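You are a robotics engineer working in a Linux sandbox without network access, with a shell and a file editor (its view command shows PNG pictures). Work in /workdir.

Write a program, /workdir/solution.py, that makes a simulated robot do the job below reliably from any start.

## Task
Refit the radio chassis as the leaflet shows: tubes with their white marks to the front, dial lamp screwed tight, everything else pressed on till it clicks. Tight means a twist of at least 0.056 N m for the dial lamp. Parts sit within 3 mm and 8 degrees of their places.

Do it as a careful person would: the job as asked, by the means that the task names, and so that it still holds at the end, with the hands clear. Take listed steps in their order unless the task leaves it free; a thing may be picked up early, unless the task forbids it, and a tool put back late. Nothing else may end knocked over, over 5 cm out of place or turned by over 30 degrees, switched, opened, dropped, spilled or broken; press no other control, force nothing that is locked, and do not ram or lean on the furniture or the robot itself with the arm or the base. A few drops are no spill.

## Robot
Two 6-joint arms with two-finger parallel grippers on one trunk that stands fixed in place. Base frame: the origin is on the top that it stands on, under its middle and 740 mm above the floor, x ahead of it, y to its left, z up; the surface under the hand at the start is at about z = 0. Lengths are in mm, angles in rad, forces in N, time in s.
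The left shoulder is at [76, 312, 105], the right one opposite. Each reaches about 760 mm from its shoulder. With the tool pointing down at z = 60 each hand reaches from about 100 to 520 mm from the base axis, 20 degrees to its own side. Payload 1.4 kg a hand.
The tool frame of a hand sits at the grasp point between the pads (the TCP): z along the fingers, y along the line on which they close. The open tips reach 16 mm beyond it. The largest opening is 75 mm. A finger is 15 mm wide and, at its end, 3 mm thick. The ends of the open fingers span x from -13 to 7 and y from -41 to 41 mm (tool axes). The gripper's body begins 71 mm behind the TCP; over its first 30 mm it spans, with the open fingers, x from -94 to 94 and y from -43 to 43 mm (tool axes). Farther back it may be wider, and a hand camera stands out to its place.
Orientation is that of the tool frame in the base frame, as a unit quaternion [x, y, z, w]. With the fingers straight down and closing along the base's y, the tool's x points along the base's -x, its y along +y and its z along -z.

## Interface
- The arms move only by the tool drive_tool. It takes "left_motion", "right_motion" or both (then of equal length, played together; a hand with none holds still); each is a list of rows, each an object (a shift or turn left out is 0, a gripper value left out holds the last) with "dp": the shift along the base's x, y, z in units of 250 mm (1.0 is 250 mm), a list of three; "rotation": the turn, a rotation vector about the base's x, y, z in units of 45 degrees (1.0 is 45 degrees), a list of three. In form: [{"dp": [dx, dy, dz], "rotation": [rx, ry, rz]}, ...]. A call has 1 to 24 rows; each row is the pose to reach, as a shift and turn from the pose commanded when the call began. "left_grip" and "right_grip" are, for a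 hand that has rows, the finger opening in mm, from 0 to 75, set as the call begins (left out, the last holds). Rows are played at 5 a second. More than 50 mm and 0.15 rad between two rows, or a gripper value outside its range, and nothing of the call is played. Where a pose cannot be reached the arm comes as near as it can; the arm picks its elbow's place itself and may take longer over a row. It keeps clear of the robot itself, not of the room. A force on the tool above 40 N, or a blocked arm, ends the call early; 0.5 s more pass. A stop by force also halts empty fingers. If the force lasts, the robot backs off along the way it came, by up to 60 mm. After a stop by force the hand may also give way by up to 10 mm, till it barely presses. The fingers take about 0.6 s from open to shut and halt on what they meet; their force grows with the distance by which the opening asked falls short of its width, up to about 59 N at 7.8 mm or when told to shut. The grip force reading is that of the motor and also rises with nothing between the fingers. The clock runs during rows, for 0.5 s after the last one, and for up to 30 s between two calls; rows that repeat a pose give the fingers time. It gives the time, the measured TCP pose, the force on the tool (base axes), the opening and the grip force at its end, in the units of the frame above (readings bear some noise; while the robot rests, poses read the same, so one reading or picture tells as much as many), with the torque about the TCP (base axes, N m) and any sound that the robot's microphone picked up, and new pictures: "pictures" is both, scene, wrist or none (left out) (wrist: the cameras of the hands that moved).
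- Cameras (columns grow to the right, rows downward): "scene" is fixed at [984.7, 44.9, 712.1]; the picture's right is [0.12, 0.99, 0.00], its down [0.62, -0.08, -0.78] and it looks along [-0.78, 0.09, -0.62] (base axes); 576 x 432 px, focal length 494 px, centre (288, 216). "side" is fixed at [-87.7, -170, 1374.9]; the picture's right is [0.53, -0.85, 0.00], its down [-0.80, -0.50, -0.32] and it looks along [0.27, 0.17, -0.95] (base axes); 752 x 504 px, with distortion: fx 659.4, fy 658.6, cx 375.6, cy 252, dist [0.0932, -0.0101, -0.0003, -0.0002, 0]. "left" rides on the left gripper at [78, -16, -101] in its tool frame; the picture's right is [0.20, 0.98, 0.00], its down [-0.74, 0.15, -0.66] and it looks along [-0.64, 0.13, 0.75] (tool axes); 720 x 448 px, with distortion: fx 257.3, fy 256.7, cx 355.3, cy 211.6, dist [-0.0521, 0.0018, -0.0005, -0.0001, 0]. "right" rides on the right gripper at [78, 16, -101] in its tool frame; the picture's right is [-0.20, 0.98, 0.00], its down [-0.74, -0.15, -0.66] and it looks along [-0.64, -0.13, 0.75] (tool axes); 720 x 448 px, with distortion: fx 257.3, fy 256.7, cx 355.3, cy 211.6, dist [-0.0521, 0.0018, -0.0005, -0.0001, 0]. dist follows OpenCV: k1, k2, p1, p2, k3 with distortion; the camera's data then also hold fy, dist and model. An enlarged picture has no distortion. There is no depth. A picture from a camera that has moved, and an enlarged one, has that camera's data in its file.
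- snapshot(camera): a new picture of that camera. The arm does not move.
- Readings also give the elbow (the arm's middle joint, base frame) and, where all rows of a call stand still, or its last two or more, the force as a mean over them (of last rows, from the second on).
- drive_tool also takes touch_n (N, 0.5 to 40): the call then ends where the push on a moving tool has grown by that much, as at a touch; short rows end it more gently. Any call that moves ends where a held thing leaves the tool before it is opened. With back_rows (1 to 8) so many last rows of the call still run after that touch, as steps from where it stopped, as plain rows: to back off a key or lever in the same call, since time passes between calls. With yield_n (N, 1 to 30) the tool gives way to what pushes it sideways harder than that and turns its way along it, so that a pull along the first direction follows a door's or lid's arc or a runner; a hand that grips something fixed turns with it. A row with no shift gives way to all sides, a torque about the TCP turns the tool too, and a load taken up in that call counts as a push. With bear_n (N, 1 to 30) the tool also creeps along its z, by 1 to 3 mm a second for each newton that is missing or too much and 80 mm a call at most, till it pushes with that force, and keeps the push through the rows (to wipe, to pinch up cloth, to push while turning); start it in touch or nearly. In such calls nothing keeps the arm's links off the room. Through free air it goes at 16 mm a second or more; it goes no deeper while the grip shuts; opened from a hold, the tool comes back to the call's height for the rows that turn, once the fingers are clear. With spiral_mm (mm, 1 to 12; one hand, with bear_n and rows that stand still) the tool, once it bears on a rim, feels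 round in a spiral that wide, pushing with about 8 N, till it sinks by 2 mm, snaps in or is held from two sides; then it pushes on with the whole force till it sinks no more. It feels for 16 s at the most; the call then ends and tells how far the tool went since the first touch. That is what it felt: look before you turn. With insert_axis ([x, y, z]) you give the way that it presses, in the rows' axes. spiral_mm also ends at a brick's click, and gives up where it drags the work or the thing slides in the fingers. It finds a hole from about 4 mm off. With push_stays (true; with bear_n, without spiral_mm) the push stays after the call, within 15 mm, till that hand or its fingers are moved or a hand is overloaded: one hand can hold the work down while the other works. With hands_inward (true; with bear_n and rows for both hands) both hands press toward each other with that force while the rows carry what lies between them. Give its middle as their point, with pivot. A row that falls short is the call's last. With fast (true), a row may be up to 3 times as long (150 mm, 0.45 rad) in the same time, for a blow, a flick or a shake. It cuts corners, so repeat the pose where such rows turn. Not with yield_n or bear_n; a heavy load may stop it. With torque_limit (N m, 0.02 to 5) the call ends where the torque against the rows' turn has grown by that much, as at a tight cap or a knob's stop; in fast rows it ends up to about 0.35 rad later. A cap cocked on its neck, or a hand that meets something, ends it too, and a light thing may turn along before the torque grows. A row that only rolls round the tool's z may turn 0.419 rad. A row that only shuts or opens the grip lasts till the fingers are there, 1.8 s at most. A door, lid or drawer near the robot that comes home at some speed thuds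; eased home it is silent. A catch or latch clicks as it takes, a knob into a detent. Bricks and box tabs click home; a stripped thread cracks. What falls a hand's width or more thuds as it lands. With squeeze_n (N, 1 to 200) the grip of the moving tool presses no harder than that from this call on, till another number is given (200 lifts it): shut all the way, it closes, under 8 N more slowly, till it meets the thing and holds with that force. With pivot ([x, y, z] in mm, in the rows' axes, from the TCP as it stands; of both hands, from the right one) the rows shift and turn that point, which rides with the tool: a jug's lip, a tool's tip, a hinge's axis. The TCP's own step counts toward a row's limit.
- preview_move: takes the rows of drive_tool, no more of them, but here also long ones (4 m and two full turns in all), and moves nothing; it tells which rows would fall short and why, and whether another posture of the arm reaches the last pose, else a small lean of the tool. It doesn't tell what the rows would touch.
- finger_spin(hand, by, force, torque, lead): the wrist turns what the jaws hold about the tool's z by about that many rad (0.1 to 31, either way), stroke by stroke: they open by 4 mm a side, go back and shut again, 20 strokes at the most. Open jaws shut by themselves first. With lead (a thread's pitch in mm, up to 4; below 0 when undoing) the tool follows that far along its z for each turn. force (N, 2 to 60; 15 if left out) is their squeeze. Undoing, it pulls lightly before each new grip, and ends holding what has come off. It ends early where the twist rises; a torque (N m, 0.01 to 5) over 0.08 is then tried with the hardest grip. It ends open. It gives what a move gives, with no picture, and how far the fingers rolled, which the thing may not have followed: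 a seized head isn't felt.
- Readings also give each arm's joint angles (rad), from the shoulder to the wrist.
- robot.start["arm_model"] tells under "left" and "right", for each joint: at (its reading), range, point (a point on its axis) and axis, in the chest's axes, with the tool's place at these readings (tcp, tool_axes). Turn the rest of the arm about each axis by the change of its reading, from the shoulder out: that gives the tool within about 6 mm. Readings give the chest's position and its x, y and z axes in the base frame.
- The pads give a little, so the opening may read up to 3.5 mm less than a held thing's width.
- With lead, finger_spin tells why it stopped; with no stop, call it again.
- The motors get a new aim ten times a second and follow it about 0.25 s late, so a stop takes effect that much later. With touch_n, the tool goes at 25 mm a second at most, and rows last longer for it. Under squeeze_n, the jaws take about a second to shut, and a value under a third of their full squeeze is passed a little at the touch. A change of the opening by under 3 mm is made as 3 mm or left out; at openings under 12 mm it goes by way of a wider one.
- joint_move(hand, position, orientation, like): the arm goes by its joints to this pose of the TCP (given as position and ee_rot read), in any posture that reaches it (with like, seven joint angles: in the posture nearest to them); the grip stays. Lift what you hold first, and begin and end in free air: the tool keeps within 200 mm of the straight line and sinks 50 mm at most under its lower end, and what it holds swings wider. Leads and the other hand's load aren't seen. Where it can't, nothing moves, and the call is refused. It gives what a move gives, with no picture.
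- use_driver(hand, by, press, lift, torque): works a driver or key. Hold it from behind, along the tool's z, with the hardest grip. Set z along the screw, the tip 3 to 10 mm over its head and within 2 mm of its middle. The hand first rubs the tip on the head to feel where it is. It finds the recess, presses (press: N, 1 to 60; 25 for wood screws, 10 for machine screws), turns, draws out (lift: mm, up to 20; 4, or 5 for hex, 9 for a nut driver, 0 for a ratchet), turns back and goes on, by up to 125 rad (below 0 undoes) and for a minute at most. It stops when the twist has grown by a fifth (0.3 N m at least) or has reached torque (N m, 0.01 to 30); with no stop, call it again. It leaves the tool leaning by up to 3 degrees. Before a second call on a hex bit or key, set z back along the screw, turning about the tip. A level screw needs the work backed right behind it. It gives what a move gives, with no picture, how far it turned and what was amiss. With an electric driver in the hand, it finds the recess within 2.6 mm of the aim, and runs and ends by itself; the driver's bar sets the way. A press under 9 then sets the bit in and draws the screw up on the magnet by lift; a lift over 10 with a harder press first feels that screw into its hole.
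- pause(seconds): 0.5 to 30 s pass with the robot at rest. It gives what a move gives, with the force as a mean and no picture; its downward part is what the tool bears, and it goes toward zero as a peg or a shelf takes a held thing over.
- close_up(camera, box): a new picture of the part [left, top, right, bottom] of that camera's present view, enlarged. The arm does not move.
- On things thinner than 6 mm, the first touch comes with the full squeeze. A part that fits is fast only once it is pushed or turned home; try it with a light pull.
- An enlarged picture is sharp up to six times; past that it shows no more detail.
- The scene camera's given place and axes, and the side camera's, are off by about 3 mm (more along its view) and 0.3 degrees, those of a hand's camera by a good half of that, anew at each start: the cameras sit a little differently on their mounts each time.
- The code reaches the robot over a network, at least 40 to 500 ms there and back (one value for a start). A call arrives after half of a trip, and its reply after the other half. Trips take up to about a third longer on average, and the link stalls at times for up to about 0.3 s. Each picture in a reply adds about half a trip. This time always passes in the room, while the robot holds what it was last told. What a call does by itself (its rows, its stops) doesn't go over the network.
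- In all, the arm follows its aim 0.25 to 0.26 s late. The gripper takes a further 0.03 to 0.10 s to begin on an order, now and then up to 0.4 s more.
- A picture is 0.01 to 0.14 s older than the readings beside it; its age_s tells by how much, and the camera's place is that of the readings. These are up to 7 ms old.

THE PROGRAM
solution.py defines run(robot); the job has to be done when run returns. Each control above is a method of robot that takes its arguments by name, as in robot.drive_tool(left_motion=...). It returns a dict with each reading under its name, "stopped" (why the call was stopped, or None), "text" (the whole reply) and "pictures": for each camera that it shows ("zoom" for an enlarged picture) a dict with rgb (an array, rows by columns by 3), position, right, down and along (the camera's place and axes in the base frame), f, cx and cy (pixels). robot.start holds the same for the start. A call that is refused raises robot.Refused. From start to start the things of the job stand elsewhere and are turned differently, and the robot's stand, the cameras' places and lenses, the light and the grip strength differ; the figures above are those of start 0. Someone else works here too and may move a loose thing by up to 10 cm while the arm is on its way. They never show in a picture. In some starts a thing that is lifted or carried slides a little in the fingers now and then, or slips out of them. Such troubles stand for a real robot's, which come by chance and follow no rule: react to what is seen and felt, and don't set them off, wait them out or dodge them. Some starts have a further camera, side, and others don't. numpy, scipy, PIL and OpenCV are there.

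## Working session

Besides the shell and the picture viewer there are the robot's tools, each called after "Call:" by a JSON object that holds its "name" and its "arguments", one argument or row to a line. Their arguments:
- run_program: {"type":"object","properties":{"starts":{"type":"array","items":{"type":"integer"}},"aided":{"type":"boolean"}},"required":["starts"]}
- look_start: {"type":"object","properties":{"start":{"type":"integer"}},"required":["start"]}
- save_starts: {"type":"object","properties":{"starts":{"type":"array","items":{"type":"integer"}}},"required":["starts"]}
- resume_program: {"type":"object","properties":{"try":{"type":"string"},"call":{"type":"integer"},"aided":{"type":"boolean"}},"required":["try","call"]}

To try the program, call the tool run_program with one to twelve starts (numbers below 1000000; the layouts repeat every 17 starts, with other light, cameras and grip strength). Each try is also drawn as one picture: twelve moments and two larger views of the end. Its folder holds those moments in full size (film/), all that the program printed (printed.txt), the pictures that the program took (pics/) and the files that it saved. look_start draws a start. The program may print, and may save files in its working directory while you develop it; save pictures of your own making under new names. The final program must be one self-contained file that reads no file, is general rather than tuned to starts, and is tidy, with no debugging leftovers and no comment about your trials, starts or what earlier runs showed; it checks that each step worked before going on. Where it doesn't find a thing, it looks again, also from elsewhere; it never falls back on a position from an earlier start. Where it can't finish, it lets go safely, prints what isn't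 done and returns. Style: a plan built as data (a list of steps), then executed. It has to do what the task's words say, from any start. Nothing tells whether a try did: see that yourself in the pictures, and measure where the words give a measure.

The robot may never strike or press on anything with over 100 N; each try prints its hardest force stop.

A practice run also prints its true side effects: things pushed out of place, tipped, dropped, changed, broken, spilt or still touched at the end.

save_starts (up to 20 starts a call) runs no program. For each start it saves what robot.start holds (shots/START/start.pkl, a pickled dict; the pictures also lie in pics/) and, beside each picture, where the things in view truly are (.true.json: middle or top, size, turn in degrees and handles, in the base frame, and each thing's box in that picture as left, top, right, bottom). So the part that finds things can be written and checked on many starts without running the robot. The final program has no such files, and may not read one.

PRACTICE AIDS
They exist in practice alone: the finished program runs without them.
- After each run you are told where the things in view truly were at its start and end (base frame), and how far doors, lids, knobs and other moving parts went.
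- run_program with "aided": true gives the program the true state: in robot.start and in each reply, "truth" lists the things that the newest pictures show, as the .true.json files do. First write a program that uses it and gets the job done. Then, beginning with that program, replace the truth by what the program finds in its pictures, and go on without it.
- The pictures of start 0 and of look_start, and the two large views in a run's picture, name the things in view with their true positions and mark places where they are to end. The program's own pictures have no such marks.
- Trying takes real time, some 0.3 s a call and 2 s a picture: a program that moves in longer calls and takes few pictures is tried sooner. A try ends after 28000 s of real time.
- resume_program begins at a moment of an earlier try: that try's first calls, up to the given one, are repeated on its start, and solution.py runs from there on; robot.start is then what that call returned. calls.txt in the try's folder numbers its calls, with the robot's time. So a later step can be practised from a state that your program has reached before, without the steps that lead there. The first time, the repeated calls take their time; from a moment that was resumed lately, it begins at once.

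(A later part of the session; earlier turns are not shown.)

```bash
cd /workdir; ls; cat solution.py; wc -l src/*.py
```

```text
__pycache__
a.txt
b.txt
build.py
cal.pkl
col.pkl
core.py
dev.py
dev2.py
dev3.py
dev4.py
devsol.py
ed.py
lab.py
mont.py
pics
refine.py
runs
sfit.pkl
shots
solution.py
src
src_ctx4
src_ctx5a
src_ctx6a
src_ctx7a
src_ctx8a
start0
t1.py
t10.py
t11.py
t12.py
t13.py
t2.py
t20.py
t21.py
t22.py
t3.py
t30.py
t31.py
t32.py
t32.txt
t33.py
t34.py
t35.py
t36.py
t37.py
t38.py
t39.py
t4.py
t40.py
t41.py
t42.py
t43.py
t44.py
t45.py
t46.py
t47.py
t48.py
t49.py
t5.py
t50.py
t51.py
t52.py
t53.py
t54.py
t55.py
t56.py
t57.py
t58.py
t59.py
t6.py
t60.py
t61.py
t62.py
t63.py
t64.py
t65.py
t66.py
t67.py
t68.py
t7.py
t70.py
t71.py
t72.py
t73.py
t74.py
t75.py
t76.py
t77.py
t78.py
t79.py
t8.py
t80.py
t81.py
t9.py
truth.py
v
vis.py
worlds
zfit.pkl
import sys,os; os.environ['OMP_NUM_THREADS']=os.environ['OPENBLAS_NUM_THREADS']='1'; sys.path.insert(0,'/workdir')
from dev4 import *
G.crack=(54,55)
run=logged()
    16 src/00_head.py
    93 src/10_geometry.py
   142 src/20_shapes.py
   136 src/25_things.py
   180 src/30_vision.py
   195 src/40_arm.py
   211 src/50_motion.py
    95 src/60_world.py
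   191 src/62_search.py
    33 src/63_locate.py
   224 src/65_plan.py
   105 src/70_sight.py
   119 src/75_scout.py
   288 src/80_job.py
    50 src/90_plan.py
  2078 total
```

```bash
cd /workdir; cat dev4.py; cat build.py; cat src/90_plan.py
```

```text
"logging wrapper around the real program"
from dev3 import entries,review,reworld,draw,crop,mont,start_no,describe,kind_of,truth_world,layout_truth,load_start,FakeRobot,flat_pose,mkworld
from core import *
import core,sys,os,time,pickle,traceback
cv2.setNumThreads(1)
np.set_printoptions(precision=1,suppress=True,linewidth=200)
G=type('G',(),{})(); G.n=0; G.log=[]; G.truth={}; G.f=None; G.t0=time.time(); G.on=False; G.limit=2300; G.crack=()
def patch(cls,name):
    def deco(f):
        old=getattr(cls,name); setattr(cls,name,lambda *a,**k: f(old,*a,**k)); return f
    return deco
def dd(a,b):
    d=difference(a,b); return '%s %s'%(d[:3].round(1),(d[3:]/DEG).round(1))
def tr(part):
    T=[t for t in G.f.link.readings.get('truth',[]) if part.kind in t['name']]
    if not T: return 'T-'
    t=min(T,key=lambda t:norm(np.array(t['centre'])-part.middle))
    c=[x for x in G.f.link.readings['truth'] if 'chassis' in x['name']]
    if c: G.chassis=np.array(c[0]['centre'][:2])
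    off=np.r_[getattr(G,'chassis',origin(G.f.world.chassis.pose)[:2])-origin(G.f.world.chassis.pose)[:2],0]
    return 'T%s z%.0f tilt %s yaw %s'%((np.array(t['centre'])-off-part.middle).round(),t['centre'][2],t['tilt'],t['yaw']+90)
def P(*a): print('%4d %4.0f'%(G.n,G.f.link.readings['clock'] if G.f else 0),*a)
def ps(p): return '%s@%s lean %.0f'%(p.kind,p.middle.round(),lean(p.pose)/DEG)
def install():
    @patch(Fitter,'__init__')
    def _(old,s,robot): old(s,robot); G.f=s
    @patch(Link,'call')
    def _(old,s,control,**k):
        if s.readings['clock']>G.limit: raise RuntimeError('dev time limit')
        r=old(s,control,**k); G.n+=1
        extra=[l for l in r['text'].split('\n') if l.strip() and not any(l.startswith(p) for p in('left_','right_','chest','clock','taken','3.0','left joints','right joints','stops so far'))]
        if extra: P('   [%s]'%control,' | '.join(extra)[:400])
        G.log.append(dict(n=G.n,control=control,args=k,state={x:v for x,v in r.items() if x not in('pictures','arm_model','text')}))
        return r
    @patch(Eyes,'place')
    def _(old,s,*a): G.fit=old(s,*a); return G.fit
    @patch(Eyes,'look')
    def _(old,s,arm):
        before=arm.tool; v=old(s,arm); w=s.world; v.n=G.n
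        c=register([v],[w.chassis],[*w.bodies(),arm.robot],origin(v.pose),certainty(.3,.3,.3,.001,.001,.001),(1,.8))
        P('  look',arm.side[0],'q%.2f n%d ch q%.2f n%d'%(G.fit.quality,G.fit.count,c.quality,c.count),dd(before,arm.tool))
        pic=s.link.readings['pictures'][arm.side]
        e=dict(n=G.n,side=arm.side,pic={**pic,'rgb':cv2.imencode('.png',pic['rgb'])[1]},pose=v.pose,tool=arm.tool,opening=arm.opening,parts=[(p.kind,p.pose.copy()) for p in w.parts],fitted=[p.fitted for p in w.parts],load=w.parts.index(arm.load) if arm.load else None,q=arm.q,aim=arm.aim,chassis=w.chassis.pose,board=w.board.pose,leaflet=w.leaflet.pose,truth=s.link.readings.get('truth'),quality=G.fit.quality)
        with open('views.pkl','ab') as f: pickle.dump(e,f)
        return v
    oldreg=core.register
    def reg(*a,**k): G.last=oldreg(*a,**k); return G.last
    core.register=reg
    @patch(Eyes,'refit')
    def _(old,s,part,*a):
        b=part.pose.copy(); r=old(s,part,*a); P('      fit',part.kind,'q%.2f n%d'%(G.last.quality,G.last.count),dd(b,part.pose),tr(part)); return r
    @patch(Eyes,'better_grasp')
    def _(old,s,arm,rival=None):
        g=arm.grasp; r=old(s,arm,rival)
        if r is not None: P('      SLID' if rival is not None else '      slid?',dd(inverse(g),inverse(r)),tr(arm.load))
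        return r
    @patch(Eyes,'recalibrate')
    def _(old,s,views):
        b=s.world.board.pose; old(s,views); P('recal',dd(b,s.world.board.pose),'chassis in board',dd(np.eye(4),inverse(s.world.board.pose)@s.world.chassis.pose))
    @patch(Search,'find')
    def _(old,s,kind,count):
        n=len(s.world.parts); r=old(s,kind,count)
        for p in s.world.parts[n:]: P('  found',ps(p),tr(p))
        if r: P('  MISSING',kind,r)
        return r
    @patch(Search,'judge')
    def _(old,s,*a): r=old(s,*a); G.scores.append(round(float(r[0]),2)); return r
    G.scores=[]
    @patch(Search,'again')
    def _(old,s,part):
        b=part.pose; G.scores=[]; r=old(s,part); P('  again',r,G.scores,ps(part),'turned %.0f'%(np.arccos(min(1,b[:3,2]@part.pose[:3,2]))/DEG),tr(part)); return r
    @patch(Search,'confirms')
    def _(old,s,part):
        r=old(s,part)
        if not r or (G.last.count>=30 and G.last.quality<.5): P('  confirms',r,'q%.2f n%d'%(G.last.quality,G.last.count),ps(part),tr(part))
        return r
    oldmark=core.read_mark
    def mark(v,p,b): a,s=oldmark(v,p,b); P('  mark %.1f sure %.2f'%(wrap(heading(p.pose)+a)/DEG,s),tr(p)); return a,s
    core.read_mark=mark
    @patch(Fitter,'plan')
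    def _(old,s,part,seat,due=True):
        t=time.process_time(); c=old(s,part,seat,due); P('  plan',ps(part),'insp' if part.inspected else '',describe(c,part) if c.goal is not None else 'RESCUE %s cost %.1f'%(c.arm and c.arm.side,c.cost),'%.1fs'%(time.process_time()-t)); return c
    for name in('fit','tighten','survey','recover','withdraw','put_away','take','deliver','secure','doubt'):
        if hasattr(Fitter,name):
            def w(old,s,*a,name=name): P(name.upper(),*[x for x in a if isinstance(x,(str,tuple)) and not isinstance(x,Carry)],'real %.0f cpu %.0f'%(time.time()-G.t0,time.process_time())); return old(s,*a)
            patch(Fitter,name)(w)
    @patch(Fitter,'hover')
    def _(old,s,arm,goal,h,tol): G.goal=goal; old(s,arm,goal,h,tol); P('    hover',h,dd(goal,arm.load.pose),'miss %.1f'%G.miss,tr(arm.load))
    @patch(Arm,'align')
    def _(old,s,*a): G.miss=old(s,*a); return G.miss
    oldre=core.replan_carry
    def re(arms,world,carry):
        c=oldre(arms,world,carry)
        if carry.goal is None or np.abs(c.goal-carry.goal).max()>1e-6: P('    replanned',origin(c.goal).round(),'lean %.0f'%(lean(c.goal)/DEG),c.final)
        return c
    core.replan_carry=re
    @patch(Arm,'press')
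    def _(old,s,tool,force):
        r=old(s,tool,force); P('    press',force,dd(G.goal,s.load.pose),'F',s.read('ft_force'),'w',s.opening,tr(s.load)); return r
    @patch(Fitter,'stroke')
    def _(old,s,part,*a):
        G.stroke=(part,*a); r=old(s,part,*a); P('    stroke %.3f'%r,tr(part)); return r
    @patch(Fitter,'tighten')
    def _(old,s,*a):
        old(s,*a)
        if start_no() in G.crack:
            part,carry,angle=G.stroke; s.reach(part,carry)
            for sq in(16,21,27,35,45,200):
                carry.arm.grip(0,rows=5,squeeze_n=sq); P('CRACK TEST',sq,carry.arm.read('gripper_force')); s.stroke(part,carry,angle)
            carry.arm.rise(lift_of(part,part.pose))
    @patch(Arm,'grip')
    def _(old,s,o,*a,**k):
        r=old(s,o,*a,**k); P('    grip',round(o),'->',s.opening); return r
def logged(f=None):
    def run(robot):
        out=sys.stdout; sys.stdout=open('log.txt','w',buffering=1); install()
        try: (f or core.run)(robot)
        except Exception: traceback.print_exc(file=sys.stdout)
        finally:
            pickle.dump(G.log,open('log.pkl','wb')); print('real %.0f cpu %.0f'%(time.time()-G.t0,time.process_time())); sys.stdout=out
            L=open('log.txt').read().split('\n'); print(sum('Setback in' in l for l in L),'setbacks |',L[-3][:150],'|',L[-2])
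    return run
import glob,sys
parts=[open(f).read().strip('\n') for f in sorted(glob.glob('/workdir/src/*.py'))]
txt='\n\n\n'.join(parts)+'\n'
open('/workdir/core.py','w').write(txt)
if len(sys.argv)>1: open('/workdir/solution.py','w').write(txt)
# ---------------------------------------------------------------- the plan

Step = namedtuple("Step", "text action arguments")


def fitting(verb, kind):
    return [Step(f"{verb} {KINDS[kind].name} {number} of {KINDS[kind].count}", Fitter.fit, (kind, place))
            for number, place in enumerate(PLACES[kind], 1)]


PLAN = [
    Step("find the radio and its parts", Fitter.survey, ()),
    Step("take parts that could roll away off the board's edge", Fitter.secure, ()),
    Step("put the dial lamp into its holder", Fitter.fit, ("lamp", LAMP_HOLDER)),
    Step("screw the dial lamp tight", Fitter.tighten, ("lamp", LAMP_HOLDER)),
    *fitting("plug in", "black"),
    *fitting("plug in", "small"),
    *fitting("plug in", "large"),
    *fitting("press on", "cover"),
    *fitting("press on", "shield"),
    *fitting("press on", "knob"),
]
CLOSING = [
    Step("put down what is still held", Fitter.put_away, ()),
    Step("take the hands clear", Fitter.withdraw, ()),
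]
ATTEMPTS = 10


def succeeds(fitter, step):
    for _ in range(ATTEMPTS):
        try:
            step.action(fitter, *step.arguments)
            return True
        except Setback as setback:
            print(f"Setback in '{step.text}': {setback}.")
        with suppress(Setback):
            fitter.recover()
    return False


def run(robot):
    fitter, undone = Fitter(robot), list(PLAN)
    while undone and succeeds(fitter, undone[0]):
        undone.pop(0)
    undone += [step for step in CLOSING if not succeeds(fitter, step)]
    for step in undone:
        print(f"Not done: {step.text}.")
    if not undone:
        print("The radio is refitted.")
```

```bash
cd /workdir; cat src/00_head.py src/25_things.py src/40_arm.py
```

```text
"""Refit the radio chassis: dial lamp, five tubes, two coil covers, two shields, three knobs.

Lengths are in mm, angles in rad, forces in N.  Poses are 4 x 4 matrices in the base frame.
"""
from collections import namedtuple
from contextlib import suppress
from copy import copy
from functools import lru_cache
from itertools import product

import cv2
import numpy as np
from scipy import ndimage
from scipy.spatial.transform import Rotation

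DEG = np.pi / 180
# ---------------------------------------------------------------- the radio and its parts
# The frames of the board and the chassis: x to the back, y to the left, z up from the table.

LEAFLET_SLOPE = 0.45
FELT, PLATE, RACK = 9.0, 49.0, 22.0  # heights of the board, the chassis and the tube racks
SOCKETS = {"black": [(-24, 140), (58, -98)], "small": [(-8, -125), (58, 12)], "large": [(58, 72)]}
LAMP_HOLDER = (-12, 85)
COILS = [(58, -44), (58, -152)]
SHAFTS = [(-70, 65), (-70, -5), (-70, -75)]
PLACES = {"lamp": [LAMP_HOLDER], **SOCKETS, "cover": COILS, "shield": SOCKETS["small"], "knob": SHAFTS}
RACK_HOLES = {"lamp": [(-75, 280)], "black": [(0, 305), (0, 370)],
              "small": [(75, 240), (75, 305)], "large": [(75, 370)]}
BOARD_LABEL = stack(*grid((-122, -103), (-55, 55)), FELT)


def chassis_shape():
    shape = Shape().block((-95, -180, FELT), (95, 180, PLATE - 0.3), top=False)
    shape.rectangle((-93.2, -178.3), (93.2, 178.3), PLATE, step=8)
    for kind, places in SOCKETS.items():
        foot = [] if kind == "small" else [(16.3, PLATE, OUT, OUT)]
        for at in places:
            shape.lathe([(16.3, PLATE), (16.3, 54), (16.3, 60)],
                        [(16.3, 60, OUT, UP), (4.4, 60.5, UP, UP)] + foot, [(54, 60)], at)
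    shape.lathe([(7.2, PLATE), (7.2, 53), (7.2, 67)],
                [(4.7, 67, UP, UP), (11.2, PLATE, OUT, UP)], [(53, 67)], LAMP_HOLDER)
    for at in COILS:
        shape.lathe([(15.6, PLATE), (15.6, 55.8), (5.5, 55.8), (5.5, 68), (10.4, 68), (10.4, 74), (5.5, 74),
                     (5.5, 83), (10.4, 83), (10.4, 89), (5.5, 89), (5.5, 99)],
                    [(15.6, PLATE, OUT, OUT), (15.6, 55.8, OUT, UP), (10.4, 89, OUT, UP), (5.5, 99, OUT, UP)],
                    at=at)
    for at in SHAFTS:
        shape.lathe([(5.7, PLATE), (5.7, 53), (5.7, 65), (2.9, 65), (2.9, 74)],
                    [(5.7, 65, OUT, UP), (2.9, 74, OUT, UP)], [(53, 74)], at)
    shape.block((-26.2, -55.4, PLATE), (14.4, 45.3, 79.1), step=4)  # dial
    shape.block((29, 115.2, PLATE), (87.5, 173.8, 94), top=False, foot=True)  # transformer
    return shape.block((35, 121, 93), (82, 168, 105), top=False)


def board_shape():
    shape = Shape().block((-130, -420, 0), (130, 420, FELT), top=False)
    shape.rectangle((-130, -420), (130, 420), 8, step=10)
    for x in (-124, 124):  # the felt's long edges
        shape.line((x, -416, 8.6), (x, 416, 8.6), step=10)
    shape.block((-95, 260, 8.6), (-55, 300, 24.7), foot=True)
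    shape.block((-25, 275, 8.6), (25, 400, RACK), foot=True)
    return shape.block((50, 210, 8.6), (100, 400, RACK), foot=True)


def leaflet_shape():
    """The leaflet on its stand, from the middle of its lower front edge."""
    shape = Shape().block((0, -210, 0), (193, 210, 265), top=False, slope=LEAFLET_SLOPE)
    top, face = 265 * LEAFLET_SLOPE, unit(np.array([-1, 0, LEAFLET_SLOPE]))
    shape.line((0, -210, 0), (0, 210, 0), (face, face), 12).line((top, -210, 265), (top, 210, 265), step=12)
    for y in (-210, 210):
        shape.line((0, y, 0), (top, y, 265), (face, -face), 12)
    return shape


@lru_cache(None)
def robot_shape(side):
    """What an arm has to keep clear of: the mast, both feet and the other arm at rest."""
    shape = Shape().lathe([(52, 0), (52, 45), (25, 50), (25, 900)])
    for y in (300, -300):
        shape.lathe([(45, 0), (45, 60), (52, 70), (52, 150)], at=(60, y))
        shape.block((20, y - 100, 0), (100, y + 100, 35), top=False)
    shape.lathe([(45, 150), (45, 300), (70, 330), (70, 900)], at=(60, -300 * side))
    return shape.lathe([(55, 200), (55, 900)], at=(10, -225 * side))


PINS = [(4, 0), (9.5, 2), (9.5, 11.5)]
GLASS_BASE = PINS + [(15.7, 11.5), (16.1, 33), (14.5, 33)]
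GLASS_RINGS = [(15.9, 11.5, OUT, DOWN), (16.1, 32.5, OUT, UP)]

# A part's z axis runs from the end that goes onto the chassis to its top.
PART_SHAPES = {
    "lamp": Shape().lathe(
        [(2, 0), (4.7, 2), (4.7, 12), (6.4, 12), (7.9, 17), (8.5, 23), (8.3, 29), (6.9, 34), (4.5, 38.5), (2, 41)],
        [(6.4, 12, OUT, DOWN)], [(2, 41)], step=2),
    "black": Shape().lathe(
        PINS + [(15.9, 11.5), (16, 19.3), (14.4, 23.3), (12.5, 25.6), (12.5, 61), (10.6, 64.3)],
        [(15.8, 11.5, OUT, DOWN), (16.1, 19.3, OUT, UP), (10.6, 64.3, 30 * DEG, UP)], [(11, 20), (25, 65)]),
    "small": Shape().lathe(
        GLASS_BASE + [(14.5, 70), (13.5, 75.6), (11, 79.8), (6.5, 82.3), (0.5, 83)], GLASS_RINGS, [(11, 83)]),
    "large": Shape().lathe(
        GLASS_BASE + [(15.2, 38), (22, 62), (23, 70), (22.2, 77), (16, 89), (14.6, 93), (14.5, 101), (12.8, 105.5),
                      (8, 109), (0.5, 110)], GLASS_RINGS, [(11, 110)]),
    "cover": Shape().lathe(
        [(18.1, 0), (18.1, 2.5), (17.5, 4), (17.5, 57), (14.8, 61.2), (2.5, 62)],
        [(18, 0.2, OUT, DOWN), (16.7, 0, DOWN, DOWN), (14.8, 61.2, 30 * DEG, UP)], [(0, 61.2)]),
    "shield": Shape().lathe(
        [(19.7, 0), (19.7, 81.5), (17.3, 87.3), (10.7, 89)],
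        [(19.6, 0.2, OUT, DOWN), (17.3, 87.3, 15 * DEG, UP), (10.7, 89, UP, UP)], [(0, 88)]),
    "knob": Shape().lathe(
        [(15.4, 0), (15.6, 3), (13.4, 5), (13.1, 16.6), (11.1, 19.7), (0.5, 20.5)],
        [(15.3, 0.2, OUT, DOWN), (15.6, 3, OUT, 45 * DEG), (13.4, 5, OUT, OUT), (11.1, 19.7, 30 * DEG, UP)],
        [(0, 19.7)], step=2.5),
}

# holds: the height on the part's axis that is gripped, how far beyond the TCP it lies, the width there.
# barrels: the width and the range of heights of each straight piece by which it can be lifted at all.
# gates: the heights at which its lower end meets something to go over or into; seat: where that end rests.
# push: the force that makes it click home; showing: the least score in a picture at a new and at a known place.
# shades: two rings (radius, height) and how the second one's tone differs from the first's; they tell its ends apart.
# mark: the (radius, height) of points on its white mark, which is on its -x side.
Kind = namedtuple("Kind", "name count colour holds barrels gates seat push showing shades mark", defaults=((), ()))
GLASS_MARK = [(16.5, z) for z in (14, 16, 25, 27, 29, 31)]
OPAQUE, CLEAR = (0.76, 0.68), (0.62, 0.43)
LIGHTER, LESS_YELLOW = (0, 0, 1), (0, -0.5, 0)
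KINDS = {
    "cover": Kind("coil cover", 2, "copper", [(42, 4, 35), (50, 6, 35)], [(35, 9, 53)], (99, 56), 49, 24, OPAQUE,
                  shades=[((11, -0.7), (18.3, 9), LIGHTER)]),
    "shield": Kind("tube shield", 2, "silver", [(58, 3, 39.5), (72, 5, 39.5)], [(39.5, 8, 78)], (132, 82, 60), 49, 24,
                   OPAQUE, shades=[((20, 64), (20, 54), LIGHTER), ((20, 72), (20, 81), LIGHTER)]),
    "large": Kind("large glass tube", 1, "brown", [(70, 0, 46), (97, 8, 29)], [(46, 66, 74), (32, 15, 28)], (60.5,),
                  49, 20, CLEAR, mark=GLASS_MARK),
    "small": Kind("small glass tube", 2, "brown", [(54, 0, 29), (62, 2, 29)], [(29, 38, 70), (32, 15, 32)], (60.5,),
                  49, 20, CLEAR, mark=GLASS_MARK),
    "black": Kind("black tube", 2, "black", [(48, 0, 25), (54, 4, 25)], [(25, 28, 59)], (60.5,), 49, 20, OPAQUE,
                  mark=[(16.4, 15), (16.4, 17), (12.8, 28), (12.8, 30), (12.8, 32), (12.8, 34)]),
    "knob": Kind("knob", 3, "cream", [(11, 6, 26), (11, 10, 26)], [(26.5, 8, 15)], (74,), 65, 12, OPAQUE),
    "lamp": Kind("dial lamp", 1, "white", [(25, 6, 17), (25, 11, 17)], [(17, 21, 29), (9.5, 3, 8)], (67,), 55.2, 2,
                 (0.66, 0.5), shades=[((5.2, 7), (8.9, 24), LESS_YELLOW), ((5.2, 7), (5.2, 46), LESS_YELLOW)]),
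}

# The mean and the spread of each colour's redness, yellowness and lightness.
COLOURS = {
    "table": ((-0.06, 0.26, 4.7), (0.035, 0.05, 0.3)),
    "felt": ((0.26, 0.10, 4.65), (0.035, 0.04, 0.3)),
    "wood": ((0.27, 0.24, 5.15), (0.07, 0.07, 0.2)),
    "copper": ((0.66, -0.01, 4.4), (0.11, 0.10, 0.45)),
    "silver": ((0.09, 0.05, 4.95), (0.06, 0.055, 0.42)),
    "cream": ((0.06, 0.15, 5.35), (0.08, 0.075, 0.25)),
    "white": ((0.05, 0.07, 5.3), (0.07, 0.07, 0.22)),
    "brown": ((0.45, 0.0, 3.9), (0.10, 0.15, 0.4)),
    "black": ((0.12, 0.03, 3.9), (0.09, 0.08, 0.35)),
}
# ---------------------------------------------------------------- arm geometry

SIDES = {"left": 1, "right": -1}
FEET = {side: shift(60, 300 * sign, 105) for side, sign in SIDES.items()}
HAND_DOWN = np.diag([-1.0, 1, -1, 1])
FLANGE_TO_TCP = shift(44, 0, 166.25)
JOINT_LOW = np.array([-2.58, -1.536, -1.536, -3.107, -1.536, -2.059])
JOINT_HIGH = np.array([2.58, 2.059, 1.483, -0.035, 1.536, 2.059])
STRETCHED = -46 * DEG  # beyond this elbow angle the arm follows badly
INWARD = 94 * DEG  # beyond this swing the wrist meets the mast
STIFFNESS = np.array([80, 80, 80, 10, 10, 10.0])  # N m / rad
LINK_MASSES = np.array([1.2, 0.9, 0.45, 0.4, 0.6])  # kg, from the upper arm to the hand
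FOREARM = np.array([(120, 0, 40), (185, 0, 50)])  # middles of balls that cover the forearm, and the wrist's motors
WRIST = np.array([(0, 0, 0), (0, 0, -37), (0, 0, -74), (35, 0, -72), (68, 0, -70)])
JOINT_AXES = [(2, 1), (1, 1), (1, 1), (1, 1), (0, -1), (2, -1)]  # column of each link frame, and sign


def link_frames(q):
    """The frames of the six links and of the tool, from the foot of the arm at shoulder height."""
    q = np.moveaxis(q, -1, 0)
    steps = [turn("z", q[0]), shift(x=20) @ turn("y", q[1]), shift(z=264) @ turn("y", q[2]),
             shift(245, 0, 60) @ turn("y", q[3]), shift(z=-74) @ turn("x", -q[4]), turn("z", -q[5]),
             HAND_DOWN @ FLANGE_TO_TCP]
    for i in range(1, 7):
        steps[i] = steps[i - 1] @ steps[i]
    return steps


def joint_axes(frames):
    return np.stack([sign * f[..., :3, column] for f, (column, sign) in zip(frames, JOINT_AXES)], -2)


def jacobian(q, point):
    """How a point that rides with the tool moves with each joint; the point is in the tool's frame."""
    frames = link_frames(q)
    at = origin(frames[6] @ shift(*np.moveaxis(point, -1, 0)))
    return np.cross(joint_axes(frames), at[..., None, :] - np.stack([origin(f) for f in frames[:6]], -2))


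def solve_joints(tool):
    """The elbow-up joint angles for a tool pose; the elbow is straight where the arm is too short."""
    wrist = tool @ inverse(FLANGE_TO_TCP) @ HAND_DOWN
    x, y, z = np.moveaxis(origin(wrist), -1, 0)
    swing = np.arctan2(y, x)
    wrist = turn("z", -swing) @ wrist
    tilt, pitch = np.arcsin(wrist[..., 1, 2].clip(-1, 1)), np.arctan2(wrist[..., 0, 2], wrist[..., 2, 2])
    roll = -heading(turn("x", tilt) @ turn("y", -pitch) @ wrist)
    out, up, forearm = np.hypot(x, y) - 20 + 74 * np.sin(pitch), z + 74 * np.cos(pitch), np.hypot(245, 60)
    cosine = (out ** 2 + up ** 2 - 264 ** 2 - forearm ** 2) / (2 * 264 * forearm)
    bend = np.arccos(cosine.clip(-1, 1))
    shoulder = np.arctan2(out, up) - np.arctan2(forearm * np.sin(bend), 264 + forearm * np.cos(bend))
    elbow = bend - np.arctan2(245, 60)
    return stack(swing, shoulder, elbow, pitch - shoulder - elbow, tilt, roll)


def joint_room(q):
    return np.minimum(q - JOINT_LOW, JOINT_HIGH - q).min(-1)


def gravity_torques(q):
    frames = link_frames(q)
    joints, axes = np.stack([origin(f) for f in frames[:6]], -2), joint_axes(frames)
    middles = np.stack([joints[..., 1:3, :].mean(-2), joints[..., 2:4, :].mean(-2), joints[..., 3:5, :].mean(-2),
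                        joints[..., 4, :], joints[..., 4, :] + 70 * frames[6][..., :3, 2]], -2)
    borne = np.triu(np.ones((6, 5)), -1) * LINK_MASSES * 9.81e-3
    moment = borne @ middles - borne.sum(1)[:, None] * joints
    return moment[..., 0] * axes[..., 1] - moment[..., 1] * axes[..., 0]


class ArmModel:
    """Where the tool and its camera truly are for given motor readings, learnt from pictures.

    The terms: joint offsets, bending under load, backlash, the arm's foot, the camera's mount.
    """

    USUAL = np.r_[np.zeros(6), 0.0005, 0.0007, 0.0007, 0.005, 0.009, 0.006,
                  0.0025, 0.0015, 0.0015, 0.001, 0.001, 0.0013, np.zeros(12)]
    SPREAD = np.r_[np.full(6, 0.03), 0.0003, 0.0005, 0.0007, 0.002, 0.004, 0.004, np.full(6, 0.001),
                   10, 10, 6, np.full(3, 0.02), np.full(3, 1.7), np.full(3, 0.003)]

    def __init__(self, side, mount):
        self.side, self.foot, self.mount = side, FEET[side], mount
        self.forget()

    def forget(self):
        self.terms, self.covariance, self.fixes = self.USUAL.copy(), np.diag(self.SPREAD ** 2), []

    def base(self, terms):
        return self.foot @ motion(terms[..., 18:24], np.zeros(3))

    @staticmethod
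    def joint_errors(q, strain, terms):
        load = gravity_torques(q) + strain
        return terms[..., :6] + terms[..., 6:12] * load + terms[..., 12:18] * np.tanh(load / 0.1)

    def tool(self, q, strain=0, terms=None):
        terms = self.terms if terms is None else terms
        return self.base(terms) @ link_frames(q + self.joint_errors(q, strain, terms))[6]

    def camera_mount(self, terms=None):
        return self.mount @ motion((self.terms if terms is None else terms)[..., 24:], np.zeros(3))

    def joints(self, tool, strain=0):
        """The readings at which the tool truly has this pose, and their room to the joint limits."""
        true = solve_joints(inverse(self.base(self.terms)) @ tool)
        q = true - self.joint_errors(true, strain, self.terms)
        swing = q[..., 0] * SIDES[self.side]
        return q, np.min([joint_room(q), joint_room(true), q[..., 2] - STRETCHED, INWARD + swing], 0)

    def linearised(self, q, strain):
        """The camera poses at these readings and how they change with each term."""
        terms = (self.terms + np.vstack([0 * self.SPREAD, 0.01 * np.diag(self.SPREAD)]))[:, None]
        cameras = self.tool(q, strain, terms) @ self.camera_mount(terms)
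        return cameras[0], np.moveaxis(difference(cameras[0], cameras[1:]), 0, -1) * 100 / self.SPREAD

    def noise(self, camera):
        """The covariance of what the model cannot explain of a camera pose."""
        lever = np.eye(6)
        lever[:3, 3:] = np.cross(np.eye(3), origin(camera) - origin(camera @ inverse(self.mount))).T
        return lever @ np.diag([0.5 ** 2] * 3 + [0.002 ** 2] * 3) @ lever.T

    def uncertainty(self, q, strain):
        cameras, slopes = self.linearised(q[None], strain[None])
        return slopes[0] @ self.covariance @ slopes[0].T + self.noise(cameras[0])

    def learn(self, q, strain, camera, information):
        weight = np.linalg.inv(np.linalg.inv(information + certainty(*[50] * 3, *[0.3] * 3)) + self.noise(camera))
        self.fixes.append((q, strain, camera, weight))
        q, strain, seen, weight = (np.array(column) for column in zip(*self.fixes))
        for round_ in range(3):
            cameras, slopes = self.linearised(q, strain)
            miss = difference(cameras, seen)
            trust = 1 / (1 + np.einsum("ni,nij,nj->n", miss, weight, miss) / 25)
            trust[-1] = trust[-1] if round_ else 1.0
            weighted = np.swapaxes(slopes, 1, 2) @ (weight * trust[:, None, None])
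            self.covariance = np.linalg.inv((weighted @ slopes).sum(0) + certainty(*self.SPREAD))
            self.terms = self.terms + self.covariance @ (
                (weighted @ miss[..., None]).sum(0)[:, 0] + (self.USUAL - self.terms) / self.SPREAD ** 2)


# ---------------------------------------------------------------- hand geometry (tool frame)

# Cuts through a finger: z, least x, inner and outer y beyond the half opening.
FINGER = np.array([(16, -5, 0, 3), (-7, -25, 0, 7.5), (-27, -43, 1, 14), (-47, -70, 2, 26), (-63, -97, 2, 28)])
FINGER_EDGE = 7.0


def box_points(low, high, step):
    points = stack(*grid(*[np.linspace(a, b, 2 + int((b - a) / step)) for a, b in zip(low, high)]))
    return points[(np.isclose(points, low) | np.isclose(points, high)).any(-1)]


@lru_cache(16)
def finger_points(opening):
    points = []
    for z in (16, 12, 7, 1, -7, -17, -27, -37, -47, -55, -63):
        back, inner, outer = (np.interp(-z, -FINGER[:, 0], column) for column in FINGER.T[1:])
        x, y, sign = grid(np.linspace(back, FINGER_EDGE, 2 + int((FINGER_EDGE - back) / (9 - z / 4))),
                          (inner, outer), (-1, 1))
        points.append(stack(x, sign * (opening / 2 + y), z))
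    return np.vstack(points)


def palm_points(side):
    y = -16 * SIDES[side]
    return np.vstack([box_points((-97, -43, -87), (5, 43, -64), 16),
                      box_points((-73, -28, -190), (-17, 28, -95), 30),
                      box_points((-17, y - 8, -126), (66, y + 8, -108), 20),
                      box_points((64, y - 19, -125), (102, y + 19, -87), 20)])


@lru_cache(None)
def guarded_points(side):
    """The hand as the robot keeps it clear of its own body: wide open, and solid between the fingers."""
    fingers = [(x, share * (37.5 + outer), z) for z, back, _, outer in FINGER
               for x in (back, FINGER_EDGE) for share in (-1, -0.5, 0, 0.5, 1)]
    return np.vstack([fingers, palm_points(side)])


def self_clearance(side, q):
    """The safe share of the way that is left before the robot stops the hand short of its body or upper arm."""
    frames, points = link_frames(q), guarded_points(side)
    hand = apply(FEET[side] @ frames[6], points)
    body = robot_shape(SIDES[side]).distance(hand.reshape(-1, 3), 40).reshape(hand.shape[:-1])
    x, y, z = np.moveaxis(apply(inverse(frames[1]) @ frames[6], points), -1, 0)
    return 0.6 * np.minimum(body - 10, norm(stack(x, y, np.minimum(z, 0))) - 27).min(-1)


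def hand_hulls(opening):
    """Convex pieces that cover what the hand's own camera sees of the hand."""
    fingers = [np.array([(x, sign * (opening / 2 + y), z + 1) for z, back, inner, outer in FINGER
                         for x in (back, FINGER_EDGE + 1) for y in (inner, outer)]) for sign in (1, -1)]
    half = max(45, opening / 2 + 28)
    return fingers + [stack(*grid((-97, 7), (-half, half), (-62, -88))),
                      stack(*grid((-75, -12), (-32, 32), (-80, -170)))]
```

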